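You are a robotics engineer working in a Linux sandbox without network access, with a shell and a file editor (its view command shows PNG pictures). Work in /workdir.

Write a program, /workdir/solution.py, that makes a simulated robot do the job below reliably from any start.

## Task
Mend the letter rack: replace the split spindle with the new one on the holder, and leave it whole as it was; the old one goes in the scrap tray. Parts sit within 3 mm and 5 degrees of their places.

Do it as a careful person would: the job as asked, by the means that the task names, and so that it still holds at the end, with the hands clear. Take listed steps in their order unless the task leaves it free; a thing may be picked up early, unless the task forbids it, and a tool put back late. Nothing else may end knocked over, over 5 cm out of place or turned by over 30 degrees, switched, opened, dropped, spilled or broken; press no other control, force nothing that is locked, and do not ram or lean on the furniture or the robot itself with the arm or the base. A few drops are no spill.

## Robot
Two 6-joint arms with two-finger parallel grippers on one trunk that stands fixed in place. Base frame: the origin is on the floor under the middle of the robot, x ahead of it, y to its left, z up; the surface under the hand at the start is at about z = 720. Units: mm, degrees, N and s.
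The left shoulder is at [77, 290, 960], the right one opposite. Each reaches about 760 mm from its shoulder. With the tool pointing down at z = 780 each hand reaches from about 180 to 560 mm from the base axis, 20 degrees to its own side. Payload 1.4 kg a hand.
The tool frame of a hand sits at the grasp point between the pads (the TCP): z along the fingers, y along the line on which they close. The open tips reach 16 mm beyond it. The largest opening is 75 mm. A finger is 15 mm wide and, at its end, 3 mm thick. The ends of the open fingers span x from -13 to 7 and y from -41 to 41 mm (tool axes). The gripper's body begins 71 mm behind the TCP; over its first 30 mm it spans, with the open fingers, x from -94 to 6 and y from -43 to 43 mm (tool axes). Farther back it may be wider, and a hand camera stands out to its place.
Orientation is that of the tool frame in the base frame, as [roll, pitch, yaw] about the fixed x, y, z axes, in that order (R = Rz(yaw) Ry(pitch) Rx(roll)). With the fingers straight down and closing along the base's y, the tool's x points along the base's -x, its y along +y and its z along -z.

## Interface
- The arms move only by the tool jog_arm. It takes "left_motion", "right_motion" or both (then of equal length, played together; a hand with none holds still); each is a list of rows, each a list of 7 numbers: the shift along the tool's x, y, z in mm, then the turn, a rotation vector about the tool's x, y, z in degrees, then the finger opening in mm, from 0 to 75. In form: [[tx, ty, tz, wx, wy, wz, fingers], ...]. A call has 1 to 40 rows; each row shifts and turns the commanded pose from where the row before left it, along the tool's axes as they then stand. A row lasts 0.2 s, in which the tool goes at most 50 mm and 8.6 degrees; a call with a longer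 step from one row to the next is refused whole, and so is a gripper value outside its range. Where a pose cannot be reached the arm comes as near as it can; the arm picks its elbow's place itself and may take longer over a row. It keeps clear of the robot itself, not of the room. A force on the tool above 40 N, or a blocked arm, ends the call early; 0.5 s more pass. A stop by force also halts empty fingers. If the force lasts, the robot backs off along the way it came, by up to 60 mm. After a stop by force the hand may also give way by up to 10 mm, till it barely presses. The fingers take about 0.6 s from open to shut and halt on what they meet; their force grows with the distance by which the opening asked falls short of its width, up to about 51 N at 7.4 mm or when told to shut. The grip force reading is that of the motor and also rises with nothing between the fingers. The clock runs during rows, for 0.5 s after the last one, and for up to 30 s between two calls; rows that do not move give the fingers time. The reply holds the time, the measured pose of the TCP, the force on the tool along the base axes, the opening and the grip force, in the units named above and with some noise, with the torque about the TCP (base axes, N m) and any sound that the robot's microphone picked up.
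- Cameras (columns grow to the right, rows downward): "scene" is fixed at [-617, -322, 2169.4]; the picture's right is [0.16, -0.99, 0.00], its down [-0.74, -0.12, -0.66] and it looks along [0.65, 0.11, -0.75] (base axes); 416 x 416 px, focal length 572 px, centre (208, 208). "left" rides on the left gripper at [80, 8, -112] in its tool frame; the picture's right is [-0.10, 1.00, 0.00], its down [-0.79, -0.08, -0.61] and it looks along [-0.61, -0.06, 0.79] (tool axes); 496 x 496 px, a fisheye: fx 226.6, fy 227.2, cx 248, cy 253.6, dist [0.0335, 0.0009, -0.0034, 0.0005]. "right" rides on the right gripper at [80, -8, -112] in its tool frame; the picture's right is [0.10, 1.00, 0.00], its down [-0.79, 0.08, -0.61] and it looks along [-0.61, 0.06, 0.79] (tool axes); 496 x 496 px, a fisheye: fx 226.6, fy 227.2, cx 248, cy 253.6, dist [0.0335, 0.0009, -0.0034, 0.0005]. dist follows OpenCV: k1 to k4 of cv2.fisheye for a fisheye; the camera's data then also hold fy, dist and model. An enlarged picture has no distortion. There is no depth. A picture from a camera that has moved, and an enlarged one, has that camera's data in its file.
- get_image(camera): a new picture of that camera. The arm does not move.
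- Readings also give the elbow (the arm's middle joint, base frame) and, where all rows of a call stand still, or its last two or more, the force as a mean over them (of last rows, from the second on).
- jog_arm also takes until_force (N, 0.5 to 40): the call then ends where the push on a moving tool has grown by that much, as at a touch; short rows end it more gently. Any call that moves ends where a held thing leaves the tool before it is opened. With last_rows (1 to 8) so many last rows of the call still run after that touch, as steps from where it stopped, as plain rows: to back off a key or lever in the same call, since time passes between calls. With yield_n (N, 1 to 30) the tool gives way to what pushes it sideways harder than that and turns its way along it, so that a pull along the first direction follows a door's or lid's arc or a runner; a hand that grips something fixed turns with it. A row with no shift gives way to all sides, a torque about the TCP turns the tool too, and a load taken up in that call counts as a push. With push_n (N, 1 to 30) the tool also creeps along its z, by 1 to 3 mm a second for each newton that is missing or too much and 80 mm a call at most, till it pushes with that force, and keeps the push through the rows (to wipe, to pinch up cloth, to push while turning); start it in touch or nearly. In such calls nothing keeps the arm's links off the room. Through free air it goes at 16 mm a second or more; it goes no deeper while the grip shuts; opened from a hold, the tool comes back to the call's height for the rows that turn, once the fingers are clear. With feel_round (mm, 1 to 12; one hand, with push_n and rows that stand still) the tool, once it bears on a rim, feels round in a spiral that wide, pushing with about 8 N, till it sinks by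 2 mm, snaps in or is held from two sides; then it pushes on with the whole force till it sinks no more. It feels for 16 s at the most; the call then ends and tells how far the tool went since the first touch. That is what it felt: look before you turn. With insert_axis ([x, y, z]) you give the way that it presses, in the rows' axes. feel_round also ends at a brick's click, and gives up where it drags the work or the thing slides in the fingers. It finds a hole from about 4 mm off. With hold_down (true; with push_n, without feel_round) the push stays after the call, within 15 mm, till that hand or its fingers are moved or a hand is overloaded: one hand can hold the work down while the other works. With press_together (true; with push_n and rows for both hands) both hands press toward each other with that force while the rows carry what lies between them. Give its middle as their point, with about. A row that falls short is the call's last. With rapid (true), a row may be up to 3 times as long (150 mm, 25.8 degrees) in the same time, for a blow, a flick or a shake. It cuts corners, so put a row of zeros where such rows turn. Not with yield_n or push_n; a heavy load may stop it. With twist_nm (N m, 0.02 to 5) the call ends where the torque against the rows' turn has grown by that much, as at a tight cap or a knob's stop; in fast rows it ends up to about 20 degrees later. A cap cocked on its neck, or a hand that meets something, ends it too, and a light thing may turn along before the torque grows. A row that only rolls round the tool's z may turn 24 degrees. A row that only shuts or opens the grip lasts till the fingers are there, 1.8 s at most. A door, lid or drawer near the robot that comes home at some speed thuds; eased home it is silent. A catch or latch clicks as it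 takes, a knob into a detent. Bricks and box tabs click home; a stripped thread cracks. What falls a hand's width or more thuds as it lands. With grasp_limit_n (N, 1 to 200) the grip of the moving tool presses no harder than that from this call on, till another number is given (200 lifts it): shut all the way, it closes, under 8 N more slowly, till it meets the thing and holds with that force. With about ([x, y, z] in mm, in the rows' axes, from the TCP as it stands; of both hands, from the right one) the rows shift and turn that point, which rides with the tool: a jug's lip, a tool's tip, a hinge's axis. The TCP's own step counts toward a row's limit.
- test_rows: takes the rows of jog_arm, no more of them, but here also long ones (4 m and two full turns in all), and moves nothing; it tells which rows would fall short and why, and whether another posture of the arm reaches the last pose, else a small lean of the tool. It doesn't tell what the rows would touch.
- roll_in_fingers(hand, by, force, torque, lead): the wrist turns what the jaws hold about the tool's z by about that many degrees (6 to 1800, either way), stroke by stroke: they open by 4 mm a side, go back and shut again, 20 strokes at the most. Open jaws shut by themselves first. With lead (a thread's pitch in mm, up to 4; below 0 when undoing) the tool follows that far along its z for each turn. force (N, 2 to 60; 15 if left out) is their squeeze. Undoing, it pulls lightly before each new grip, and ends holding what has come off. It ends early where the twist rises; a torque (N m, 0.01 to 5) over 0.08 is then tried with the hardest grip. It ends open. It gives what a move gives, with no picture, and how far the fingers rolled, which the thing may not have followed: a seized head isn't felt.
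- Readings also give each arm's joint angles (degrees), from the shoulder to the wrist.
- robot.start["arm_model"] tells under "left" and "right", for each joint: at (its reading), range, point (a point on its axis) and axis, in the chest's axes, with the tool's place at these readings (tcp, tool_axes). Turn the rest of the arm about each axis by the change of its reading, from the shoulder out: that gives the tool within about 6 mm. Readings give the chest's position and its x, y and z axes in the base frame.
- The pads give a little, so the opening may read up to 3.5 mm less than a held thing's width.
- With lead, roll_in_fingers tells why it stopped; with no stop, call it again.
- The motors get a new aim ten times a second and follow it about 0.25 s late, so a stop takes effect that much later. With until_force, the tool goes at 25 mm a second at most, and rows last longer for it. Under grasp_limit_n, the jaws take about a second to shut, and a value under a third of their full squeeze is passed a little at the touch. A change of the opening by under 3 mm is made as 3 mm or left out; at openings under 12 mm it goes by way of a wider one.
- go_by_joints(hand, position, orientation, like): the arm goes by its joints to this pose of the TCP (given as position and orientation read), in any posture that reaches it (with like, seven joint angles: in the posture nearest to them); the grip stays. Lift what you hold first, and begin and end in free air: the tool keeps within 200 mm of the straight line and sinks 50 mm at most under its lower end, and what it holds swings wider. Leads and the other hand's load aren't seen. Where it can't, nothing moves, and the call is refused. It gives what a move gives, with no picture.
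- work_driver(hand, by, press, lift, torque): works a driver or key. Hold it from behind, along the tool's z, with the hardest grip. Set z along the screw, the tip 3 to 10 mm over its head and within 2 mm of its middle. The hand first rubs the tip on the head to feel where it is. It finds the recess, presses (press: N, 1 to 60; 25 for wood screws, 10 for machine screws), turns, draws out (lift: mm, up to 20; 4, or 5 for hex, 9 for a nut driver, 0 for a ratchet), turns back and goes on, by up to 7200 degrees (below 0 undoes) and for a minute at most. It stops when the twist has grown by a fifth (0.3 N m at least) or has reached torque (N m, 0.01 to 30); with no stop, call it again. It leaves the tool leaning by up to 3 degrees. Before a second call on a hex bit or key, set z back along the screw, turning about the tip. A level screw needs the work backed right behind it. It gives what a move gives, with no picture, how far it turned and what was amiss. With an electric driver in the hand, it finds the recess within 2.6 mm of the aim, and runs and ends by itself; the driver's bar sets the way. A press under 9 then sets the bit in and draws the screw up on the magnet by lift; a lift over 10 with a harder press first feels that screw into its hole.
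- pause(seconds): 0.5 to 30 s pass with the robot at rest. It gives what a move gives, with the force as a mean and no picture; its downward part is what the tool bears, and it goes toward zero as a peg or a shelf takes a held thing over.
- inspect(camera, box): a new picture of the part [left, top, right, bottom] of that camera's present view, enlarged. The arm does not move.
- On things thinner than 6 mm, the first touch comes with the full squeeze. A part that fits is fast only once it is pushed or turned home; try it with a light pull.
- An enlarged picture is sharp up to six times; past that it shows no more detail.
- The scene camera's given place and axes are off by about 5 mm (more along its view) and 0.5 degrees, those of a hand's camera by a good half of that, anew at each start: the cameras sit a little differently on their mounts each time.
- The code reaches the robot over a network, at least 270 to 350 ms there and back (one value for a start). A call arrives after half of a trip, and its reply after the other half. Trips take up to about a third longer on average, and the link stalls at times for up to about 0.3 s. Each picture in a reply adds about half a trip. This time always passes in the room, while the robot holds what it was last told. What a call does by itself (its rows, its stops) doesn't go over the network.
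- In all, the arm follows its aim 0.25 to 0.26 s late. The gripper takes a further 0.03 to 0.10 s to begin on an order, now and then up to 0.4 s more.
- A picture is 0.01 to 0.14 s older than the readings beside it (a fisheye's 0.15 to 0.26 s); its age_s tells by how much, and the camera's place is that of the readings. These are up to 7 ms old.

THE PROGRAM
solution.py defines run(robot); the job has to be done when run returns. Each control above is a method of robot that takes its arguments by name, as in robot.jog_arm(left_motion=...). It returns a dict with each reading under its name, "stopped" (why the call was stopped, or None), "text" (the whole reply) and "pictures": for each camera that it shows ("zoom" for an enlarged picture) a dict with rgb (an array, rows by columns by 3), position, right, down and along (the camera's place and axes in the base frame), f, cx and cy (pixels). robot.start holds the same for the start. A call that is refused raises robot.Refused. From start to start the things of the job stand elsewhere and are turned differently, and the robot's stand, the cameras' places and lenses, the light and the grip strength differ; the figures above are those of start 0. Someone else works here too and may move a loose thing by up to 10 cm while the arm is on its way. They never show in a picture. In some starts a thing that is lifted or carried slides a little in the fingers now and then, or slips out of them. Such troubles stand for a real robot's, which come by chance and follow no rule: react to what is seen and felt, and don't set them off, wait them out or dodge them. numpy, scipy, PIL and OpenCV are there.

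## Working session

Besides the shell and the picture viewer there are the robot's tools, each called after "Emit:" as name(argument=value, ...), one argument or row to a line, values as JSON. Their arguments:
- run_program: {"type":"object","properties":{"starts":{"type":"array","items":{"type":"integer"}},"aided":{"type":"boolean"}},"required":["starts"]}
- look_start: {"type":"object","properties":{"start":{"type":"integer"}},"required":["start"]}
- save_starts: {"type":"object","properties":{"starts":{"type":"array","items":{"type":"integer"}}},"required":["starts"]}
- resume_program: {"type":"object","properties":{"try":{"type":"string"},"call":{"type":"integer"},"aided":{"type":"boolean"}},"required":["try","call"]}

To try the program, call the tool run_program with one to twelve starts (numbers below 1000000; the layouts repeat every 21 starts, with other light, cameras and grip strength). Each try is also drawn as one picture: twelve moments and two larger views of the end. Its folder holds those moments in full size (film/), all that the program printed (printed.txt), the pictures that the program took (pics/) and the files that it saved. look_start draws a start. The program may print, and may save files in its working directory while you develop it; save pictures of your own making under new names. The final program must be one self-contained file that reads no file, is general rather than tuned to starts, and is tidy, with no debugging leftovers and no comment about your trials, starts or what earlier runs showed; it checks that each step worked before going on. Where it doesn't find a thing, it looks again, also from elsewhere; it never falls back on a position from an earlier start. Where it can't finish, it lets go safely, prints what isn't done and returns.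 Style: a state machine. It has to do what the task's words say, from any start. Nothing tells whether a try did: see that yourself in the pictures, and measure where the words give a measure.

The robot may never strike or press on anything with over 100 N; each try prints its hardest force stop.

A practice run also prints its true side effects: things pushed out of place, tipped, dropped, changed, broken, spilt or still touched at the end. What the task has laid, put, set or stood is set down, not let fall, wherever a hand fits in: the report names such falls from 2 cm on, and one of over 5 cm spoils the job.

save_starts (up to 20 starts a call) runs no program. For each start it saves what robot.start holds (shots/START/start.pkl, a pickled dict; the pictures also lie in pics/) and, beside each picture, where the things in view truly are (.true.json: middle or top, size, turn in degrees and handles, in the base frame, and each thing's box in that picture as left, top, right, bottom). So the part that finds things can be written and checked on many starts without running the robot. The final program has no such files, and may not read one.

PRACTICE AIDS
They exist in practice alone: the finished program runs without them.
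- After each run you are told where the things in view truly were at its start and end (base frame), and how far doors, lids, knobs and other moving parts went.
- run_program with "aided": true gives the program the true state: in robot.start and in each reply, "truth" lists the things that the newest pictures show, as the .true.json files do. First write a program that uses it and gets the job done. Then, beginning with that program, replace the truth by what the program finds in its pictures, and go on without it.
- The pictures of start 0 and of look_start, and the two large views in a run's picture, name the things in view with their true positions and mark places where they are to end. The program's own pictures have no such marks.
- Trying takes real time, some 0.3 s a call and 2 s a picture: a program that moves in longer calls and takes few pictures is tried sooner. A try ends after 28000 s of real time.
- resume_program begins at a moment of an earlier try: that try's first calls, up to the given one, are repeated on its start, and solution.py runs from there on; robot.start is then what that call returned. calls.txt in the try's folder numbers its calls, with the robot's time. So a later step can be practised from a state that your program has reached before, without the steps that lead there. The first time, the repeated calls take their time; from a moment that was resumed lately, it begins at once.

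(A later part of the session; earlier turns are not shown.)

```bash
cd /workdir; cat src/10_geom.py src/20_solids.py src/25_kinematics.py src/30_models.py
```

```text
import enum
import functools
import itertools
import re

import cv2
import numpy as np
from scipy.spatial import ConvexHull
from scipy.spatial.distance import cdist
from scipy.spatial.transform import Rotation

# ----------------------------------------------------------------------------
# Poses: 4 x 4 matrices, millimetres and degrees
# ----------------------------------------------------------------------------

UP = np.array([0.0, 0.0, 1.0])


def rot(vector):
    """Rotation matrix of a rotation vector."""
    return cv2.Rodrigues(np.radians(np.asarray(vector, float)))[0]


def rotvec(matrix):
    return np.degrees(Rotation.from_matrix(matrix[..., :3, :3]).as_rotvec())


def nearest_rotation(axes):
    return Rotation.from_matrix(np.array(axes, float).T).as_matrix()


def pose(point=(0, 0, 0), rotation=None):
    T = np.eye(4)
    T[:3, 3] = point
    if rotation is not None:
        T[:3, :3] = rotation
    return T


def turned(vector):
    return pose(rotation=rot(vector))


def flat_poses(spots, yaws, z):
    """Level poses at height z, for every spot (x, y) with every yaw."""
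    poses = np.tile([pose([0, 0, z], rot([0, 0, yaw])) for yaw in yaws], (len(spots), 1, 1, 1))
    poses[..., :2, 3] = np.asarray(spots)[:, None]
    return poses.reshape(-1, 4, 4)


def grid(xs, ys):
    return np.stack(np.meshgrid(xs, ys, indexing="ij"), -1).reshape(-1, 2).astype(float)


def inverse(T):
    return pose(-T[:3, :3].T @ T[:3, 3], T[:3, :3].T)


def apply(T, points):
    """Points moved by one pose, or by each of a stack of poses."""
    points = np.asarray(points, float)
    shift = T[..., None, :3, 3] if points.ndim > 1 else T[..., :3, 3]
    return points @ np.swapaxes(T[..., :3, :3], -1, -2) + shift


def shifted(T, shift):
    return pose(shift) @ T


def norm(vectors):
    return np.sqrt(np.einsum("...i,...i", vectors, vectors))


def unit(vectors):
    return vectors / np.maximum(norm(vectors)[..., None], 1e-9)


def turn_between(A, B):
    """The angle between the orientations of poses."""
    return np.degrees(np.arccos(np.clip(((A[..., :3, :3] * B[..., :3, :3]).sum((-1, -2)) - 1) / 2, -1, 1)))


def line(A, B, count):
    """That many evenly spaced poses after A, the last of them B."""
    parts = np.arange(1, count + 1)[:, None] / count
    poses = np.tile(A, (count, 1, 1))
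    poses[:, :3, :3] = Rotation.from_rotvec(parts * rotvec(B @ inverse(A)), degrees=True).as_matrix() @ A[:3, :3]
    poses[:, :3, 3] += parts * (B - A)[:3, 3]
    return poses


def heading(vector):
    return float(np.degrees(np.arctan2(vector[1], vector[0])))


def lean(T):
    """Angle between a pose's z axis and the vertical."""
    return float(np.degrees(np.arccos(np.clip(T[2, 2], -1, 1))))


def turn_onto(a, b):
    """The smallest rotation that takes direction a to direction b."""
    axis = np.cross(a, b)
    return rot(unit(axis) * np.degrees(np.arctan2(norm(axis), a @ b)))


class Frame:
    """A pose that may ride on another one."""

    def __init__(self, local=None, parent=None):
        self.local = np.eye(4) if local is None else local
        self.parent = parent

    @property
    def world(self):
        return self.local if self.parent is None else self.parent.world @ self.local

    @property
    def point(self):
        return self.world[:3, 3]

    def state(self):
        return self.local

    def adjust(self, state, change):
        """Sets the frame to an earlier state, changed along and about its parent's axes."""
        self.local = pose(state[:3, 3] + change[:3], rot(change[3:]) @ state[:3, :3])

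    def ride_on(self, parent):
        world = self.world
        self.parent = parent
        self.local = world if parent is None else inverse(parent.world) @ world


# ----------------------------------------------------------------------------
# Solids, for seeing and for keeping clear
# ----------------------------------------------------------------------------

TABLE, DARK, PALE, GREY, RED, PAPER, WALL = range(7)


class Block:
    """The convex hull of some corners."""

    def __init__(self, corners, colour):
        corners = np.asarray(corners, float)
        hull = ConvexHull(corners)
        self.colour = colour
        self.planes = np.unique(hull.equations.round(6), axis=0)
        edges = []
        for i, neighbours in enumerate(hull.neighbors):
            for j in neighbours[neighbours > i]:
                if hull.equations[i, :3] @ hull.equations[j, :3] < 0.9999:
                    ends = corners[np.intersect1d(hull.simplices[i], hull.simplices[j])]
                    edges.append((ends, hull.equations[[i, j]]))
        self.edges = np.array([ends for ends, _ in edges])
        self.sides = np.array([sides for _, sides in edges])
        self.cloud = np.unique(np.concatenate(
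            [np.linspace(a, b, 2 + int(norm(b - a) / 60)) for a, b in self.edges]).round(3), axis=0)

    @classmethod
    def box(cls, xs, ys, zs, colour):
        return cls(list(itertools.product(xs, ys, zs)), colour)

    def hit(self, eye, rays):
        """Distance along each ray to the surface, infinite for a miss."""
        rate = rays @ self.planes[:, :3].T
        reach = -(self.planes[:, :3] @ eye + self.planes[:, 3]) / np.where(rate == 0, 1e-12, rate)
        enter = np.where(rate < 0, reach, -np.inf).max(1)
        leave = np.where(rate >= 0, reach, np.inf).min(1)
        return np.where((enter < leave) & (enter > 0), enter, np.inf)

    def outline(self, eye):
        """Line pieces that may show as edges from the eye."""
        facing = self.sides[..., :3] @ eye + self.sides[..., 3] > 0
        sharp = (self.sides[:, 0, :3] * self.sides[:, 1, :3]).sum(1) < 0.5
        return self.edges[facing.any(1) & (sharp | ~facing.all(1))]

    def distance(self, points):
        return (points @ self.planes[:, :3].T + self.planes[:, 3]).max(-1)


class Turned:
    """A solid of revolution about z, from (height, radius) pairs, moved along x."""

    def __init__(self, profile, colour, x=0.0):
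        self.z, self.r = np.array(profile, float).T
        self.colour = colour
        self.origin = np.array([x, 0.0, 0.0])
        rising = np.diff(self.z) > 0
        self.cones = np.array([self.z[:-1], self.z[1:], self.r[:-1], self.r[1:]])[:, rising]
        self.hull = np.array([[self.z[0]], [self.z[-1]], [self.r.max()], [self.r.max()]])
        slope = np.r_[np.pi / 2, np.arctan2(np.diff(self.r), np.diff(self.z)), -np.pi / 2]
        corner = np.diff(slope) < -0.4
        turn = np.radians(np.arange(0, 361, 15))
        rims = np.stack([np.outer(self.r[corner], np.cos(turn)), np.outer(self.r[corner], np.sin(turn)),
                         np.outer(self.z[corner], np.ones_like(turn))], -1)
        self.rims = np.stack([rims[:, :-1], rims[:, 1:]], 2).reshape(-1, 2, 3)
        cloud = np.array([(x + r * np.cos(a), r * np.sin(a), z) for z, r in profile for a in turn[:-1:3]])
        self.cloud = cloud[ConvexHull(cloud).vertices]

    @staticmethod
    def _hit_cones(cones, eye, rays):
        z0, z1, r0, r1 = cones
        rise = np.where(rays[:, 2:] == 0, 1e-12, rays[:, 2:])
        low, high = np.sort([(z0 - eye[2]) / rise, (z1 - eye[2]) / rise], axis=0)
        slope = (r1 - r0) / (z1 - z0)
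        radius = r0 + slope * (eye[2] - z0)
        a = (rays[:, :2] ** 2).sum(1)[:, None] - (slope * rise) ** 2
        b = (rays[:, :2] @ eye[:2])[:, None] - radius * slope * rise
        c = eye[:2] @ eye[:2] - radius ** 2
        square = b * b - a * c
        side = c / (np.sqrt(np.maximum(square, 0)) - b + 1e-12)
        t = np.where((square > 0) & (side >= low) & (side <= high), side, np.inf)
        t = np.where((a * low + 2 * b) * low + c <= 0, low, t)
        return np.where(t > 0, t, np.inf).min(1)

    def hit(self, eye, rays):
        eye = eye - self.origin
        t = self._hit_cones(self.hull, eye, rays)
        near = np.isfinite(t)
        t[near] = self._hit_cones(self.cones, eye, rays[near])
        return t

    def outline(self, eye):
        eye = eye - self.origin
        z0, z1, r0, r1 = self.cones
        cosine = (r0 + (r1 - r0) / (z1 - z0) * (eye[2] - z0)) / max(norm(eye[:2]), 1e-6)
        pieces = [self.rims]
        for sign in (1, -1):
            turn = np.arctan2(eye[1], eye[0]) + sign * np.arccos(np.clip(cosine, -1, 1))
            ends = [np.stack([r * np.cos(turn), r * np.sin(turn), z], 1) for z, r in ((z0, r0), (z1, r1))]
            pieces.append(np.stack(ends, 1)[np.abs(cosine) < 1])
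        return np.concatenate(pieces) + self.origin

    def distance(self, points):
        points = points - self.origin
        out = norm(points[..., :2]) - np.interp(points[..., 2], self.z, self.r)
        over = np.maximum(self.z[0] - points[..., 2], points[..., 2] - self.z[-1])
        return np.where((out > 0) & (over > 0), np.hypot(out, over), np.maximum(out, over))


class Body(Frame):
    """A rigid thing made of solids."""

    def __init__(self, name, solids, local=None, parent=None):
        super().__init__(local, parent)
        self.name = name
        self.solids = solids
        self.colour = solids[0].colour
        self.cloud = np.concatenate([solid.cloud for solid in solids])
        self.box = np.array([self.cloud.min(0), self.cloud.max(0)])
        self.centre, self.size = self.box.mean(0), norm(self.box[1] - self.box[0])

    @property
    def middle(self):
        return apply(self.world, self.centre)

    def distance(self, points):
        points = apply(inverse(self.world), points)
        return np.min([solid.distance(points) for solid in self.solids], axis=0)


# ----------------------------------------------------------------------------
# The arms' kinematics
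# ----------------------------------------------------------------------------

SIDES = {"left": 1, "right": -1}
JOINTS = [0, 1, 3, 4, 5, 6]
STIFFNESS = np.array([80, 80, 80, 10, 10, 10]) * 1e3 * np.pi / 180  # N mm per degree


def hand_rotation(azimuth, tilt, roll=0.0):
    """Fingers leaning from straight down by tilt towards azimuth; they close level when roll is 0."""
    return rot([0, 0, azimuth]) @ rot([0, -tilt, 0]) @ np.diag([-1.0, 1, -1]) @ rot([0, 0, roll])


class Arm:
    """Forward and inverse kinematics, from the robot's own description of an arm."""

    def __init__(self, start, name):
        model = start["arm_model"][name]
        chest = pose(start["chest position"], np.array(start["chest axes"]).T)
        self.side = SIDES[name]
        self.at = np.array(model["at"])[JOINTS]
        self.limits = np.array(model["range"])[JOINTS]
        points = apply(chest, np.array(model["point"])[JOINTS])
        axes = unit(np.array(model["axis"])[JOINTS]) @ chest[:3, :3].T
        self.screws = np.zeros((6, 4, 4))
        self.screws[:, :3, :3] = np.cross(np.eye(3), axes[:, None])
        self.screws[:, :3, 3] = np.cross(points, axes)
        self.tool = chest @ pose(model["tcp"], nearest_rotation(model["tool_axes"]))
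        square = [0, 0, 90, 90, 90, 0]
        points = np.array([apply(T, point) for T, point in zip(self._links(square), points)])
        self.base = np.r_[points[0, :2], points[1, 2]]
        self.offset = points[1, 0] - points[0, 0]
        self.upper = points[2, 2] - points[1, 2]
        self.fore = (points[3] - points[2])[[0, 2]]
        self.link = points[3, 2] - points[4, 2]
        self.wrist = apply(inverse(self.forward(square)), np.r_[points[5, :2], points[4, 2]])

    def _links(self, angles):
        turns = np.moveaxis(np.radians(angles - self.at), -1, 0)[..., None, None]
        return list(itertools.accumulate((np.eye(4) + np.sin(turn) * screw + (1 - np.cos(turn)) * (screw @ screw)
                                          for turn, screw in zip(turns, self.screws)), np.matmul))

    def forward(self, angles):
        return self._links(angles)[-1] @ self.tool

    def solve(self, T):
        """Joint angles for poses, the least room to a joint's end (below 0: out of reach), and the
        places of the elbow, the two wrist joints and the wrist's motor."""
        R = T[..., :3, :3]
        wrist = T[..., :3, 3] + R @ self.wrist - self.base
        out = unit(wrist * [1, 1, 0])
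        fingers = R[..., 2]
        pitch = np.arctan2((fingers * out).sum(-1), -fingers[..., 2])
        aside = np.arcsin(np.clip((fingers * np.cross(UP, out)).sum(-1), -1, 1))
        far = norm(wrist[..., :2]) - self.offset - self.link * np.sin(pitch)
        high = wrist[..., 2] + self.link * np.cos(pitch)
        fore = norm(self.fore)
        cosine = (far ** 2 + high ** 2 - self.upper ** 2 - fore ** 2) / (2 * self.upper * fore)
        bend = np.arccos(np.clip(cosine, -1, 1))
        shoulder = np.arctan2(far, high) - np.arctan2(fore * np.sin(bend), self.upper + fore * np.cos(bend))
        elbow = bend + np.arctan2(self.fore[1], self.fore[0])
        axis = out * np.cos(pitch)[..., None] + UP * np.sin(pitch)[..., None]
        roll = np.arctan2((R[..., 1] * axis).sum(-1), -(R[..., 0] * axis).sum(-1))
        angles = np.degrees(np.stack([
            -self.side * np.arctan2(out[..., 1], out[..., 0]), shoulder, elbow,
            np.pi - pitch - shoulder - elbow, np.pi / 2 + self.side * aside, -self.side * roll], -1))
        room = np.minimum(angles - self.limits[:, 0], self.limits[:, 1] - angles).min(-1)
        room = np.minimum(room, (np.degrees(bend) - 14) / 2 - 100 * np.maximum(cosine - 1, 0))
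        spots = [(self.upper * np.sin(shoulder), self.upper * np.cos(shoulder)), (far, high)]
        joints = [out * (self.offset + a)[..., None] + UP * b[..., None] for a, b in spots]
        return angles, room, np.stack([*joints, wrist, wrist + 62 * axis], -2) + self.base

    def give(self, angles, point, force):
        """How far the joints' aims must lead for the hand to push with a force at a point of the tool."""
        moved = apply(self.forward(angles[..., None, :] + 0.01 * np.eye(7, 6)), point)
        return (moved[..., :6, :] - moved[..., 6:, :]) @ force / np.radians(0.01) / STIFFNESS


# ----------------------------------------------------------------------------
# The things of the job. The rack's origin is on the table under its middle
# spindle, with x along the rail and y towards the back board.
# ----------------------------------------------------------------------------

TABLE_Z = 720.0
PITCH = 37.0
POST_X = 74.0
RACK_END = 92.4
SPINDLE_FOOT = 6.0
RAIL_FOOT, RAIL_TOP = 78.0, 90.0
FINIAL_FOOT = 90.2
HOLDER_FOOT = 10.0
TRAY_FLOOR = 4.0
BALL_Z, BALL_R = 15.1, 10.5

HALF_SPINDLE = [(0, 2.4), (3, 4), (12, 4), (12, 6.5), (15, 6.5), (17, 4.6), (21, 7.2), (25, 4.6), (38, 7.25)]
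SPINDLE = HALF_SPINDLE + [(42, 7.5)] + [(84 - z, r) for z, r in HALF_SPINDLE[::-1]]
POST = [(z + SPINDLE_FOOT, r) for z, r in SPINDLE[3:-2]] + [(100, 4), (102, 2.8)]
FINIAL = [(0, 8.2), (2.4, 8.8), (6.3, 6.7)] + [
    (BALL_Z + BALL_R * np.sin(a), BALL_R * np.cos(a)) for a in np.radians(np.linspace(-45, 90, 10))]
ALL_ROUND = flat_poses([(0, 0)], range(0, 360, 15), 0)


class Thing(Body):
    """Something on the table. rests lists how it can lie: a pose, and the yaw after which it looks alike."""

    def __init__(self, name, solids, rests, margin=0.0):
        super().__init__(name, solids)
        self.rests = rests
        self.margin = margin
        self.known = False

    @property
    def root(self):
        """The thing that this one sits in, or itself."""
        return self.parent if isinstance(self.parent, Thing) else self

    def sit(self, host, seat):
        self.parent, self.local, self.known = host, seat, True


def upright(period):
    return [(np.eye(4), period)]


def make_rack():
    board = [(x, 103.5 - 19.6 * (x / 84.8) ** 2) for x in np.linspace(-84.8, 84.8, 13)]
    board += [(-84.8, 17.6), (84.8, 17.6)]
    return Thing("rack", [Block.box((-RACK_END, RACK_END), (-15.5, 72), (0, 17.6), DARK),
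                          Block([(x, y, z) for x, z in board for y in (57.7, 67.2)], DARK),
                          Turned(POST, DARK, -POST_X), Turned(POST, DARK, POST_X)], upright(360))


def make_holder():
    return Thing("holder", [Block.box((-29.75, 29.75), (-29.75, 29.75), (0, 21.8), PALE)], upright(90))


def make_tray():
    x, y = 74.5, 59.3
    walls = [((-x, x), (side * y, side * (y - 3))) for side in (1, -1)]
    walls += [((side * x, side * (x - 3)), (-y, y)) for side in (1, -1)]
    floor = Block.box((1 - x, x - 1), (1 - y, y - 1), (0, TRAY_FLOOR), RED)
    return Thing("tray", [floor] + [Block.box(xs, ys, (TRAY_FLOOR, 21.3), RED) for xs, ys in walls], upright(180))


def make_leaflet():
    board, foot = [(-96, 0), (-92, 0), (55, 265), (58, 263)], [(-92, 0), (96, 0), (96, 3), (-90, 3)]
    solids = [Block([(x, y, z) for x in (-210, 210) for y, z in section], PAPER) for section in (board, foot)]
    return Thing("leaflet", solids, upright(360), margin=15.0)


def grasp_pose(point, rotation, pad):
    """The tool pose that has its point pad at a point."""
    return pose(np.array(point) - rotation @ pad, rotation)


class Part(Thing):
    """Something to be handled.

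    grasps are (cost, tool pose) in the part's frame, symmetries the poses in which it is the same,
    opening the fingers' gap for taking it, and depth how far it slides into its seat.
    """

    def __init__(self, name, solids, rests, grasps, symmetries, opening, depth):
        super().__init__(name, solids, rests)
        self.grasps, self.symmetries = grasps, symmetries
        self.opening, self.depth = opening, depth
        self.hand = None
        size = self.box[1] - self.box[0]
        self.axis = size.argmax()
        reach = np.eye(3)[self.axis] * (size.max() - size[1]) / 2
        centres = np.linspace(self.centre - reach, self.centre + reach, 2 + int(size.max() / 10))
        self.spheres = np.c_[centres, np.full(len(centres), size[1] / 2)]

    def alike(self, poses, costs):
        """Poses with their costs, joined by all that are the same for this part."""
        return (poses[:, None] @ self.symmetries).reshape(-1, 4, 4), np.repeat(costs, len(self.symmetries))


def make_finial():
    lying = pose([0, 0, BALL_R], rot([0, 82.3, 0])) @ pose([0, 0, -BALL_Z])
    grasps = [((tilt / 50) ** 2 + abs(aside) / 40,
               grasp_pose([0, 0, BALL_Z], hand_rotation(0, tilt) @ rot([aside, 0, 0]), [-2.5, 0, 8.5]))
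              for tilt in range(-24, 100, 12) for aside in (-10, 0, 10)]
    return Part("finial", [Turned(FINIAL, PALE)], upright(0) + [(lying, 360)],
                grasps, ALL_ROUND, opening=38, depth=12)


def make_spindle(name, colour):
    lying = pose([0, 0, 7.5], rot([0, 90, 0])) @ pose([0, 0, -42])
    grips = [(0.0, 63, [-2, 0, 8.5]), (0.3, 63, [-1, 0, 11]), (0.4, 77, [-2, 0, 9])]
    grasps = [(cost + ((tilt - 25) / 50) ** 2, grasp_pose([0, 0, height], hand_rotation(0, tilt), pad))
              for tilt in range(-20, 100, 10) for cost, height, pad in grips]
    symmetries = np.concatenate([ALL_ROUND, pose([0, 0, 84], rot([0, 180, 0])) @ ALL_ROUND])
    return Part(name, [Turned(SPINDLE, colour)], [(lying, 180)],
                grasps, symmetries, opening=28, depth=12)


def make_rail():
    grasps = [((tilt / 45) ** 2 + abs(x) / 80,
               grasp_pose([x, 0, 2.5], hand_rotation(0, tilt), [-4.8 if tilt < 0 else 6.4, 0, 16]))
              for tilt in range(-20, 60, 10) for x in (-45, -25, -5, 15, 35)]
    return Part("rail", [Block.box((-88.9, 88.9), (-9.85, 9.85), (0.1, 11.85), DARK)], upright(180),
                grasps, flat_poses([(0, 0)], (0, 180), 0), opening=40, depth=24)


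# ----------------------------------------------------------------------------
# The robot's own shape
# ----------------------------------------------------------------------------

# A finger's sections: z, the x of its back, and the y of its inner and outer face.
FINGER = np.array([(-54, -71, 4, 26.2), (-15, -33.3, 1.3, 9.2), (-5, -24.2, 0.5, 6.4), (3, -17, 0, 5.1),
                   (16, -4.8, 0, 2.8)])
FINGER_FRONT = 6.4


def finger_solids(side):
    rings = [[(x, side * y, z) for x in (FINGER_FRONT, back) for y in faces] for z, back, *faces in FINGER]
    return [Block(a + b, GREY) for a, b in zip(rings, rings[1:])]


def palm_solids():
    """The gripper behind its fingers: carriage and motor."""
    return [Block.box((-92, FINGER_FRONT), (-45, 45), (-82, -53), GREY),
            Block.box((-76, -14), (-30, 30), (-200, -82), GREY)]


def make_beam():
    return Thing("beam", [Block.box((-100, 155), (-420, 420), (820, 880), GREY)], [], margin=10.0)


@functools.lru_cache
def tool_spheres(opening, side):
    """Spheres (x, y, z, radius) that fill a hand, the more amply the farther they are from its tips."""
    spheres = []
    for z in (14.6, 10, 4, -3, -11, -20, -31, -44):
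        back, inner, outer = (np.interp(z, FINGER[:, 0], column) for column in FINGER.T[1:])
        radius, y = (outer - inner) / 2, (opening + inner + outer) / 2
        count = 2 + int((FINGER_FRONT - back) / (2 * radius + 6))
        spheres += [(x, sign * y, z, radius + (14.6 - z) / 20) for sign in (1, -1)
                    for x in np.linspace(back + radius, FINGER_FRONT - radius, count)]
    spheres += [(x, y, -77, 26) for x, y in grid((-76, -44, -12), (-27, 0, 27))]
    spheres += [(-44, 0, z, 38) for z in (-110, -140)]
    spheres += [(x, 8 * side, -118, radius) for x, radius in ((5, 15), (30, 15), (55, 15), (82, 24))]
    return np.array(spheres)
```

```bash
cd /workdir; cat src/40_vision.py src/45_search.py
```

```text
# ----------------------------------------------------------------------------
# Seeing: colours, and fitting the solids' outlines to pictures
# ----------------------------------------------------------------------------

# Colour, then mean and spread of log(red / green), log(blue / green) and log(brightness).
PALETTE = [
    (TABLE, (-0.30, -0.03, 4.5), (0.09, 0.09, 0.45)),
    (TABLE, (-0.30, 0.12, 3.8), (0.10, 0.10, 0.35)),
    (DARK, (0.40, -0.22, 3.8), (0.14, 0.13, 0.55)),
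    (PALE, (0.12, -0.33, 4.8), (0.08, 0.14, 0.45)),
    (GREY, (0.0, 0.02, 3.8), (0.07, 0.08, 0.55)),
    (RED, (0.95, -0.10, 4.3), (0.25, 0.15, 0.45)),
    (PAPER, (0.03, -0.03, 5.2), (0.05, 0.07, 0.30)),
    (WALL, (0.12, -0.70, 4.7), (0.07, 0.15, 0.45)),
]


def colour_shares(rgb):
    """How likely each pixel is to show each colour."""
    logs = np.log(rgb + 2.0)
    features = np.stack([logs[..., 0] - logs[..., 1], logs[..., 2] - logs[..., 1], logs.mean(-1)], -1)
    shares = np.zeros(rgb.shape[:-1] + (WALL + 1,), np.float32)
    for colour, mean, spread in PALETTE:
        off = (((features - np.float32(mean)) / np.float32(spread)) ** 2).sum(-1)
        shares[..., colour] += (1 + off / 8) ** -5.5 / np.prod(spread)
    return shares / shares.sum(-1, keepdims=True)


def picture_pose(picture):
    return pose(picture["position"], nearest_rotation([picture["right"], picture["down"], picture["along"]]))


class View:
    """A picture with its lens, taken from a camera frame."""

    def __init__(self, picture, camera):
        self.camera = camera
        self.rgb = cv2.GaussianBlur(np.float32(picture["rgb"]), (0, 0), 0.7)
        self.size = self.rgb.shape[0]
        self.focal = np.array([picture["f"], picture.get("fy", picture["f"])])
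        self.centre = np.array([picture["cx"], picture["cy"]]) - 0.5
        self.dist = picture["dist"] if picture.get("model") == "fisheye" else None
        self._shares = None

    @property
    def shares(self):
        if self._shares is None:
            self._shares = colour_shares(self.rgb)
        return self._shares

    def _bend(self, angle):
        return angle * np.polyval([*self.dist[::-1], 1], angle * angle)

    def pixels(self, points):
        """Where points of the base frame show."""
        points = apply(inverse(self.camera.world), points)
        if self.dist is None:
            flat = points[..., :2] / np.maximum(points[..., 2:], 1e-3)
        else:
            angle = np.arctan2(norm(points[..., :2]), points[..., 2])
            flat = unit(points[..., :2]) * self._bend(np.minimum(angle, 1.5))[..., None]
        return flat * self.focal + self.centre

    def rays(self, pixels):
        flat = (pixels - self.centre) / self.focal
        if self.dist is None:
            rays = unit(np.concatenate([flat, np.ones_like(flat[..., :1])], -1))
        else:
            angles = np.linspace(0, 1.6, 200)
            angle = np.interp(norm(flat), self._bend(angles), angles)[..., None]
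            rays = np.concatenate([unit(flat) * np.sin(angle), np.cos(angle)], -1)
        return rays @ self.camera.world[:3, :3].T

    def inside(self, pixels, margin=2.0):
        ok = ((pixels > margin) & (pixels < self.size - 1 - margin)).all(-1)
        if self.dist is not None:
            ok &= norm(pixels - self.centre) < 0.52 * self.size - margin
        return ok

    def cast(self, bodies, pixels):
        """Depth, body index and colour of the nearest solid at each pixel (-1: none)."""
        rays = self.rays(pixels)
        depth = np.full(len(rays), np.inf)
        owner, colour = np.full(len(rays), -1), np.full(len(rays), -1)
        for index, body in enumerate(bodies):
            back = inverse(body.world)
            eye, local = apply(back, self.camera.point), rays @ back[:3, :3].T
            for solid in body.solids:
                t = solid.hit(eye, local)
                nearer = t < depth
                depth[nearer], owner[nearer], colour[nearer] = t[nearer], index, solid.colour
        return depth, owner, colour

    def open_pixels(self, hiding):
        """A mask of the pixels that the lens shows and the hiding bodies leave open."""
        mask = np.uint8(self.inside(grid(range(self.size), range(self.size))).reshape(self.size, -1))
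        for body in hiding:
            for solid in body.solids:
                points = apply(body.world, solid.cloud)
                if apply(inverse(self.camera.world), points)[:, 2].min() > 0:
                    cv2.fillConvexPoly(mask, cv2.convexHull(np.int32(self.pixels(points))), 0)
        return mask

    def sample(self, pixels):
        pixels = np.float32(pixels)
        return cv2.remap(self.rgb, pixels[..., 0], pixels[..., 1], cv2.INTER_LINEAR,
                         borderMode=cv2.BORDER_REPLICATE)


class Edges:
    """Points along the visible outline of a body, and the picture's edges near them."""

    SPACING = 3.0

    def __init__(self, view, body, bodies):
        self.view, self.body = view, body
        eye = apply(inverse(body.world), view.camera.point)
        pieces = np.concatenate([solid.outline(eye) for solid in body.solids])
        ends = view.pixels(apply(body.world, pieces))
        run = np.r_[0, np.cumsum(np.minimum(norm(ends[:, 1] - ends[:, 0]), 3 * view.size))]
        spots = np.arange(self.SPACING / 2, run[-1], self.SPACING)
        index = np.searchsorted(run, spots) - 1
        along = pieces[index, 1] - pieces[index, 0]
        points = pieces[index, 0] + along * ((spots - run[index]) / np.diff(run)[index])[:, None]
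        world = apply(body.world, points)
        pixels = view.pixels(world)
        seen = view.inside(pixels, 4)
        points, world, pixels, along = points[seen], world[seen], pixels[seen], along[seen]
        tangent = unit(view.pixels(apply(body.world, points + 0.05 * unit(along))) - pixels)
        normal = np.stack([tangent[:, 1], -tangent[:, 0]], 1)
        hits = view.cast(bodies, np.concatenate([pixels - 0.4 * normal, pixels + 0.4 * normal]))
        depth, owner, colour = (values.reshape(2, -1) for values in hits)
        distance = norm(world - view.camera.point)
        slack = 1.0 + 12 * np.sqrt(distance / view.focal[0]) / 3
        own = (owner == bodies.index(body)) & (np.abs(depth - distance) < slack)
        keep = own.any(0) & (depth.min(0) > distance - slack)
        if isinstance(body.solids[0], Turned):
            keep &= ~own.all(0)
        self.points, self.pixels, self.normal = points[keep], pixels[keep], normal[keep]
        self.colours = colour[:, keep]
        self.scale = view.focal[0] / distance[keep]
        self.clear = self.colours[0] != self.colours[1]
        self.found, self.weight = self.pixels, np.zeros(len(self.points))

    def search(self, reach):
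        """Looks up to reach mm across the outline for an edge with the right colours beside it."""
        if not len(self.points):
            return
        reach = np.maximum(reach * self.scale, 2.0)
        half = int(min(reach.max(), 70)) + 6
        steps = np.arange(-half, half + 1)
        spots = self.pixels[:, None] + steps[:, None] * self.normal[:, None]
        tangent = self.normal[:, None, ::-1] * [1, -1]
        rgb = sum(self.view.sample(spots + k * tangent) for k in (-1, 0, 1)) / 3
        shares = colour_shares(rgb)
        rows = np.arange(len(spots))
        own = [shares[rows, :, colour] for colour in self.colours]
        sides = [np.where(self.colours[k][:, None] < 0, (1 - own[1 - k] + shares[..., TABLE]) / 2, own[k])
                 for k in (0, 1)]
        before = (sides[0][:, :-8] + sides[0][:, 1:-7] + sides[0][:, 2:-6]) / 3
        after = (sides[1][:, 6:-2] + sides[1][:, 7:-1] + sides[1][:, 8:]) / 3
        slope = norm(rgb[:, 2:] - rgb[:, :-2])
        left, step, right = slope[:, 2:-4], slope[:, 3:-3], slope[:, 4:-2]
        steps = steps[4:-4]
        merit = np.sqrt(before * after) * step ** 2 / (step ** 2 + 12.0 ** 2)
        merit *= (step >= left) & (step > right) & self.view.inside(spots[:, 4:-4])
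        best = (merit * np.maximum(1.2 - (steps / reach[:, None]) ** 2, 0)).argmax(1)
        left, step, right, merit = (values[rows, best] for values in (left, step, right, merit))
        offset = steps[best] + 0.5 * (left - right) / np.minimum(left - 2 * step + right, -1e-6)
        merit[(np.abs(offset) > 1.1 * reach) | (merit < 0.1)] = 0
        self.found = self.pixels + self.normal * np.where(merit > 0, offset, 0)[:, None]
        self.weight = merit * np.where(self.clear, 1.0, 0.3)

    def misses(self):
        """Distances from the outline to the edges found, in pixels."""
        return ((self.view.pixels(apply(self.body.world, self.points)) - self.found) * self.normal).sum(1)

    def agreeing(self):
        return self.clear & (self.weight > 0) & (np.abs(self.misses()) < np.maximum(1.0, 0.6 * self.scale))


class Fit:
    """Moves frames until the outlines of bodies lie on the pictures' edges.

    free maps each frame to how far off it may be: mm along and degrees about its parent's axes.
    """

    def __init__(self, free):
        self.start = {frame: frame.state() for frame in free}
        self.free = {frame: np.array(spread, float) for frame, spread in free.items()}
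        self.values = np.zeros(sum(np.count_nonzero(spread) for spread in self.free.values()))
        self.edges = []

    def follow(self, views, bodies, hiding, reach):
        """Follows the edges up to reach mm away. Things in hiding only cover the bodies."""
        reaches = [reach]
        while reaches[-1] > 1.2:
            reaches.append(reaches[-1] * 0.6)
        for reach in [reach] + reaches + reaches[-1:]:
            self.edges = [Edges(view, body, [*bodies, *hiding]) for view in views for body in bodies]
            self.edges = [edges for edges in self.edges if len(edges.points)]
            for edges in self.edges:
                edges.search(reach)
            if self.edges:
                self._solve(reach)
        return self

    def match(self, edges):
        """Brings the outlines to edges that earlier fits have found, however far off they are."""
        self.edges = edges
        for reach in (200, 100, 50, 20, 10, 5):
            self._solve(reach)

    def undo(self):
        self._place(0 * self.values)

    def _place(self, values):
        used = 0
        for frame, spread in self.free.items():
            change, count = np.zeros(len(spread)), np.count_nonzero(spread)
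            change[spread > 0] = values[used:used + count] * spread[spread > 0]
            frame.adjust(self.start[frame], change)
            used += count

    def _misses(self, values):
        self._place(values)
        return np.concatenate([edges.misses() for edges in self.edges])

    def _solve(self, reach):
        weight = np.concatenate([edges.weight for edges in self.edges])
        scale = np.concatenate([edges.scale for edges in self.edges])
        noise = np.hypot(1.5, 0.6 * scale) * max(1.0, reach / 2)
        misses = self._misses(self.values)
        identity = np.eye(len(self.values))
        slopes = np.stack([self._misses(self.values + 1e-3 * row) - misses for row in identity], 1) / 1e-3
        change = np.zeros(len(self.values))
        for width in np.geomspace(0.6, 0.2, 10):
            off = (misses + slopes @ change) / np.maximum(width * reach * scale, 0.6)
            weighted = slopes.T * (weight / noise ** 2 / (1 + off ** 2) ** 2)
            change = -np.linalg.solve(weighted @ slopes + identity, weighted @ misses + self.values)
        self.values = self.values + change
        self._place(self.values)

    def support(self, *bodies):
        """How many points of the bodies' outlines the pictures confirm, and how many they should show."""
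        own = [edges for edges in self.edges if edges.body in bodies]
        return sum(edges.agreeing().sum() for edges in own), sum(edges.clear.sum() for edges in own)

    def share(self, *bodies):
        """The confirmed share of the bodies' outlines; small where little of them shows."""
        confirmed, shown = self.support(*bodies)
        return confirmed / (shown + 4)


class Search:
    """Finds poses in which a group of bodies covers a patch of its colour on the table."""

    CANVAS = 72

    def __init__(self, view, bodies, hiding):
        self.view = view
        root, colour = inverse(bodies[0].world), bodies[0].colour
        self.clouds = [apply(root @ body.world, solid.cloud)
                       for body in bodies for solid in body.solids if solid.colour == colour]
        self.odds = (view.shares[..., colour] - view.shares[..., TABLE]) * view.open_pixels(hiding)

    def _mean_odds(self, poses, points):
        pixels = np.clip(self.view.pixels(apply(poses, points)).round(), 0, self.view.size - 1).astype(int)
        return self.odds[pixels[..., 1], pixels[..., 0]].mean(-1)

    def contrast(self, poses):
        """How much more the silhouette has of the colour than the band round it, up to 2."""
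        pixels = self.view.pixels(apply(poses, np.concatenate(self.clouds))).clip(-3000, 3000)
        cuts = np.cumsum([len(cloud) for cloud in self.clouds])[:-1]
        shape, scores = (self.CANVAS, self.CANVAS), []
        for spots in pixels:
            low, high = spots.min(0), spots.max(0)
            scale = 0.8 * self.CANVAS / max((high - low).max(), 1.0)
            shift = self.CANVAS / 2 - scale * (low + high) / 2
            odds = cv2.warpAffine(self.odds, np.c_[scale * np.eye(2), shift], shape)
            inside = np.zeros(shape, np.uint8)
            for corners in np.split(np.int32(16 * (spots * scale + shift)), cuts):
                cv2.fillConvexPoly(inside, cv2.convexHull(corners), 1, shift=4)
            band = cv2.dilate(inside, np.ones((11, 11))) - inside
            scores.append(cv2.mean(odds, inside)[0] - cv2.mean(odds, band)[0])
        return np.array(scores)

    def _climb(self, T, step, turn):
        for _ in range(14):
            moves = [(x * step, y * step, 0) for x, y in grid((-1, 0, 1), (-1, 0, 1))]
            poses = [shifted(T, move) for move in moves]
            poses += [pose(T[:3, 3], rot([0, 0, yaw]) @ T[:3, :3]) for yaw in (-turn, turn) if turn]
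            scores = self.contrast(np.array(poses))
            if scores.max() <= scores[4]:
                step, turn = step / 2, turn / 2
            T = poses[scores.argmax()]
        return scores.max(), T

    def find(self, rest, period, area):
        """The best few poses within an area, for bodies that lie as in rest and look alike after a period."""
        cloud = apply(rest, np.concatenate(self.clouds))
        low, high = cloud.min(0), cloud.max(0)
        step = np.sqrt(np.prod((high - low)[:2])) / 5
        spots = grid(*(np.arange(a, b, step) for a, b in area))
        centres = np.array([part.mean(0) for part in self.clouds])
        poses = (flat_poses(spots, [yaw], TABLE_Z) @ rest for yaw in range(0, max(period, 1), 15))
        poses = np.concatenate([some[self._mean_odds(some, centres) > 0.05] for some in poses])
        if not len(poses):
            return []
        cores = [(3 * part[::max(len(part) // 8, 1)] + part.mean(0)) / 4 for part in self.clouds]
        around = [(x, y, 0) for x, y in grid(*np.linspace(low - step, high + step, 3).T[:2])]
        around = apply(inverse(rest), np.delete(around, 4, 0))
        merit = self._mean_odds(poses, np.concatenate(cores)) - self._mean_odds(poses, around)
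        poses = poses[np.argsort(-merit)[:400]]
        picked = []
        for T in poses[np.argsort(-self.contrast(poses))]:
            if all(norm(apply(T, self.clouds[0]) - apply(other, self.clouds[0])).mean() > 3 * step
                   for other in picked):
                picked.append(T)
            if len(picked) == 3:
                break
        if period:
            middle = apply(picked[0] @ inverse(rest), (low + high) / 2)
            picked.append(pose(middle) @ turned([0, 0, period / 2]) @ pose(-middle) @ picked[0])
        found = [self._climb(T, step / 2, 8.0 * (period > 0)) for T in picked]
        return [T for contrast, T in found if contrast > max(0.3, max(best for best, _ in found) - 0.5)]
```

```bash
cd /workdir; cat src/60_hand.py src/65_world.py
```

```text
# ----------------------------------------------------------------------------
# A hand: where it truly is, what it holds and what it has been told
# ----------------------------------------------------------------------------

PADS = (-2, 0, 8)
LEAST_GAP = 3.0

# Where the left hand overlooks the table from: x, y and azimuth. The right hand mirrors it.
LOOKOUTS = [(320, 140, 0), (300, 320, 0), (420, 110, -25), (300, 300, 30), (230, 120, -10)]
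LOOKOUT_Z = 1060

# Spheres round an arm, as blends of its elbow, two wrist joints and wrist motor, with their radii.
ARM_SPHERES = np.array([(1, 0, 0, 0, 60), (0.75, 0.25, 0, 0, 65), (0.5, 0.5, 0, 0, 58), (0.25, 0.75, 0, 0, 50),
                        (0, 1, 0, 0, 48), (0, 0, 1, 0, 44), (0, 0, 0, 1, 46)])


class Hand(Frame):
    """The true tool frame: the readings, corrected by joint errors that the pictures reveal."""

    def __init__(self, start, name):
        super().__init__()
        self.name = name
        self.arm = Arm(start, name)
        self.errors, self.calibrated = np.zeros(6), False
        self.mount = Frame(None, self)
        self.grip = Frame(pose(PADS), self)
        self.held = None
        self.fingers = [Body("finger", finger_solids(side), None, self) for side in (1, -1)]
        self.palm = Body("palm", palm_solids(), None, self)
        self.take(start)
        self.command, self.opening = self.read, 75
        self.camera = Frame(inverse(self.read) @ picture_pose(start["pictures"][name]), self.mount)
        self.lens = View(start["pictures"][name], self.camera)
        Fit({self.mount: (3, 3, 3, 0, 0, 0)}).follow([self.lens], self.fingers, [self.palm], 6)
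        self.home = self.lookout(*LOOKOUTS[1])

    def lookout(self, x, y, azimuth):
        return pose([x, y * self.arm.side, LOOKOUT_Z], hand_rotation(azimuth * self.arm.side, 30))

    def take(self, reply):
        """Takes over the readings of a reply."""
        rotation = Rotation.from_euler("xyz", reply[self.name + "_orientation"], degrees=True)
        self.read = pose(reply[self.name + "_position"], rotation.as_matrix())
        self.angles = np.array(reply[self.name + "_joint angles"])[JOINTS]
        self.gap = reply[self.name + "_finger_gap"]
        for side, finger in zip((1, -1), self.fingers):
            finger.local = pose([0, side * self.gap / 2, 0])
        self._origin = self.read @ inverse(self.arm.forward(self.angles))
        self.adjust(self.errors, 0.0)

    def state(self):
        return self.errors

    def adjust(self, state, change):
        self.errors = state + change
        self.local = self._origin @ self.arm.forward(self.angles + self.errors)

    @property
    def spread(self):
        """How far each joint's error may be off, in degrees."""
        return [0.7] * 6 if self.calibrated else [1.2, 0.8, 0.8, 2.0, 2.5, 2.5]

    @property
    def bodies(self):
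        return [*self.fingers, self.palm]

    @property
    def load(self):
        """The outermost points of the held part, in the tool frame."""
        return apply(inverse(self.world) @ self.held.world, self.held.cloud) if self.held else np.zeros((0, 3))

    @property
    def lag(self):
        """How far the hand stands above its command."""
        return self.read[2, 3] - self.command[2, 3]

    def spheres(self, poses, opening, loaded=False):
        """Centres and radii of spheres that fill the hand and arm at each pose."""
        own = tool_spheres(round(opening), self.arm.side)
        if loaded and self.held:
            in_hand = inverse(self.world) @ self.held.world
            own = np.r_[own, np.c_[apply(in_hand, self.held.spheres[:, :3]), self.held.spheres[:, 3]]]
        arm = ARM_SPHERES[:, :4] @ self.arm.solve(poses)[2]
        return np.concatenate([apply(poses, own[:, :3]), arm], -2), np.r_[own[:, 3], ARM_SPHERES[:, 4]]

    def hold(self, part):
        self.held, part.hand = part, self
        self.grip.local = pose(PADS)
        part.ride_on(self.grip)

    def let_go(self):
        part, self.held = self.held, None
        part.hand = None
        part.ride_on(None)
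        return part

    def carrying(self, place):
        """The hand's pose that brings the held part to a place."""
        return place @ inverse(self.held.world) @ self.world

    def commands(self, poses):
        """The commands that bring the hand truly to the poses."""
        return self.arm.forward(self.arm.solve(poses)[0] - self.errors)

    def rows(self, commands):
        """Rows of jog_arm that lead through the commanded poses."""
        steps = [inverse(a) @ b for a, b in zip([self.command, *commands], commands)]
        return [[*step[:3, 3].tolist(), *rotvec(step).tolist(), float(self.opening)] for step in steps]


# ----------------------------------------------------------------------------
# What the robot knows of the table and the things on it
# ----------------------------------------------------------------------------

TABLE_AREA = ((120, 1000), (-650, 650))
DOUBTFUL, SEEN = 0.3, 0.5


class Table:
    """The places at which pictures have shown the bare table top."""

    CELL = 10

    def __init__(self):
        xs, ys = (np.arange(a, b, self.CELL) for a, b in TABLE_AREA)
        self.cells = flat_poses(grid(xs, ys), [0], TABLE_Z)[:, :3, 3]
        self.bare = np.zeros((len(xs), len(ys)), np.uint8)

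    def add(self, view):
        pixels = view.pixels(self.cells)
        seen = view.inside(pixels) & (norm(self.cells - view.camera.point) < 700)
        columns, rows = pixels[seen].round().astype(int).T
        self.bare.reshape(-1)[seen] |= view.shares[rows, columns, TABLE] > 0.7

    def room(self, points):
        """How far the bare top reaches round each point."""
        bare = cv2.medianBlur(self.bare, 3)
        room = cv2.distanceTransform(np.pad(bare[1:-1, 1:-1], 1), cv2.DIST_L2, 5) * self.CELL
        index = ((points[..., :2] - self.cells[0, :2]) / self.CELL).round().astype(int)
        index = np.clip(index, 0, np.array(room.shape) - 1)
        return room[index[..., 0], index[..., 1]]


def around(point, reach=150):
    return [(value - reach, value + reach) for value in point[:2]]


class World:
    def __init__(self, robot):
        self.robot = robot
        self.hands = [Hand(robot.start, name) for name in SIDES]
        self.table, self.beam = Table(), make_beam()
        self.rack, self.holder, self.tray, self.leaflet = make_rack(), make_holder(), make_tray(), make_leaflet()
        self.rail, self.finials = make_rail(), [make_finial(), make_finial()]
        self.split, self.new = make_spindle("split spindle", GREY), make_spindle("new spindle", PALE)
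        self.sound = [make_spindle("spindle", PALE), make_spindle("spindle", PALE)]
        self.new.sit(self.holder, pose([0, 0, HOLDER_FOOT]))
        self.seats = {self.rail: pose([0, 0, RAIL_FOOT])}
        for finial, x in zip(self.finials, (-POST_X, POST_X)):
            self.seats[finial] = pose([x, 0, FINIAL_FOOT])
        for spindle, x in zip([self.split, *self.sound], (0, -PITCH, PITCH)):
            self.seats[spindle] = pose([x, 0, SPINDLE_FOOT])
        for part, seat in self.seats.items():
            part.sit(self.rack, seat)
        self.things = [self.rack, self.holder, self.tray, self.leaflet, self.new, *self.seats]
        self.seats[self.new] = self.seats[self.split]
        self.greyness = {x: 0.0 for x in (0, -PITCH, PITCH)}
        self.sounds = []

    @property
    def complete(self):
        return all(thing.known for thing in self.things) and all(hand.calibrated for hand in self.hands)

    def other(self, hand):
        return self.hands[1 - self.hands.index(hand)]

    def group(self, thing):
        """A thing and what sits in it."""
        return [thing] + [other for other in self.things if other.parent is thing]

    def known(self, without=()):
        return [thing for thing in self.things if thing.root.known and thing not in without]

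    def obstacles(self, without=None):
        return [self.beam] + self.known([without])

    def covers(self, bodies):
        """What may hide the bodies from a camera."""
        return [body for hand in self.hands for body in hand.bodies] + self.known(bodies)

    def take(self, reply):
        """Takes over the readings and sounds of a reply."""
        for hand in self.hands:
            if hand.name + "_position" in reply:
                hand.take(reply)
        self.sounds += re.findall(r"heard: (.*)", reply["text"])
        return reply

    def picture(self, hand):
        return View(self.take(self.robot.get_image(camera=hand.name))["pictures"][hand.name], hand.camera)

    def close_up(self, hand, points):
        """An enlarged picture of some points and 25 mm round them."""
        pixels = hand.lens.pixels(points)
        low, high = pixels.min(0), pixels.max(0)
        margin = 25 * hand.lens.focal[0] / norm(points - hand.camera.point).min()
        half = int(np.clip((high - low).max() / 2 + margin, 42, 130))
        middle = np.clip((low + high) / 2, half, hand.lens.size - half).astype(int)
        reply = self.robot.inspect(camera=hand.name, box=np.r_[middle - half, middle + half].tolist())
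        return View(self.take(reply)["pictures"]["zoom"], hand.camera)

    def _try_poses(self, view, thing, poses, spread):
        """(share, fit, pose) for the poses near which a picture confirms a thing, the best first."""
        group, before, found = self.group(thing), thing.local, []
        for thing.local in poses:
            fit = Fit({thing: spread}).follow([view], group, self.covers(group), np.clip(thing.size / 15, 4, 12))
            confirmed, shown = fit.support(*group)
            found.append((2.5 * confirmed - shown, fit.share(*group), fit, thing.local))
        thing.local = before
        return [item[1:] for item in sorted(found, key=lambda item: -item[0]) if item[1] > DOUBTFUL]

    def locate(self, hand, view, thing, area, spread=(10, 10, 0, 0, 0, 8)):
        """Searches a picture for a thing on the table. If a close-up confirms it, moves it there."""
        search = Search(view, self.group(thing), self.covers(self.group(thing)))
        poses = [T for rest, period in thing.rests for T in search.find(rest, period, area)]
        poses = [T for _, _, T in self._try_poses(view, thing, poses, spread)]
        if poses:
            close = self.close_up(hand, apply(poses[0], thing.cloud))
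            for share, fit, T in self._try_poses(close, thing, poses, spread)[:1]:
                if share > SEEN:
                    thing.local = T
                    return fit
        return None

    def survey(self):
        """Calibrates the hands on the rack, maps the table and searches it for what is not yet known."""
        views = {hand: self.picture(hand) for hand in self.hands}
        rack, place = self.rack, self.rack.local
        fits = {hand: self.locate(hand, view, rack, TABLE_AREA, (15, 15, 15, 4, 4, 8))
                for hand, view in views.items()}
        seeing = [hand for hand in self.hands if fits[hand]]
        if not seeing:
            return
        if rack.known and norm(rack.point - place[:3, 3]) < 20:
            rack.local, spread = place, (3, 3, 0, 0, 0, 2)
        else:
            rack.sit(None, flat_poses([rack.point[:2]], [heading(rack.world[:3, 0])], TABLE_Z)[0])
            spread = (50, 50, 0, 0, 0, 20)
        fit = Fit({rack: spread, **{hand: hand.spread for hand in seeing}})
        fit.match([edges for hand in seeing for edges in fits[hand].edges])
        for hand in seeing:
            hand.calibrated = True
            self.table.add(views[hand])
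            for thing in self.things:
                if not thing.known and self.locate(hand, views[hand], thing, TABLE_AREA):
                    thing.known = True

    def _align(self, hand, views, reach):
        free = {thing: (2, 2, 0, 0, 0, 2) for thing in self.known([self.leaflet]) if thing.parent is None}
        free[hand] = hand.spread
        if hand.held:
            free[hand.grip] = (2, 1, 2, 2, 5, 2)
        bodies = self.known([self.leaflet])
        fit = Fit(free).follow(views[:1], bodies, self.covers(bodies), reach)
        return fit.follow(views, bodies, self.covers(bodies), 2.5) if views[1:] else fit

    def look(self, hand, points=None, reach=8):
        """Corrects the hand and the things in its view, and searches for those that have moved."""
        views = [self.picture(hand)] + ([] if points is None else [self.close_up(hand, points)])
        fit = self._align(hand, views, reach)
        loose = [thing for thing in self.known([self.leaflet]) if thing.parent is None]
        doubtful = [thing for thing in loose
                    if fit.support(*self.group(thing))[1] > 15 and fit.share(*self.group(thing)) < SEEN]
        if doubtful:
            fit.undo()
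            for thing in doubtful:
                self.locate(hand, views[0], thing, around(thing.point))
            fit = self._align(hand, views, reach)
        self.table.add(views[0])
        if self.split.parent is self.rack and fit.share(self.rack) > SEEN:
            self._tell_spindles(views[0])
        return fit

    def _tell_spindles(self, view):
        """Takes the spindle that has looked the most weathered so far for the split one."""
        spindles = [self.split, *self.sound]
        for spindle in spindles:
            pixels = view.pixels(apply(spindle.world, np.outer(np.arange(14, 82, 3), UP)))
            shown = view.inside(pixels) & (view.cast([spindle, *self.covers([spindle])], pixels)[1] == 0)
            shares = colour_shares(view.sample(pixels[None]))[0, shown]
            self.greyness[spindle.local[0, 3]] += (shares[:, GREY] - shares[:, PALE]).sum()
        for spindle, x in zip(spindles, sorted(self.greyness, key=self.greyness.get, reverse=True)):
            self.seats[spindle] = pose([x, 0, SPINDLE_FOOT])
            spindle.sit(self.rack, self.seats[spindle])
        self.seats[self.new] = self.seats[self.split]
```

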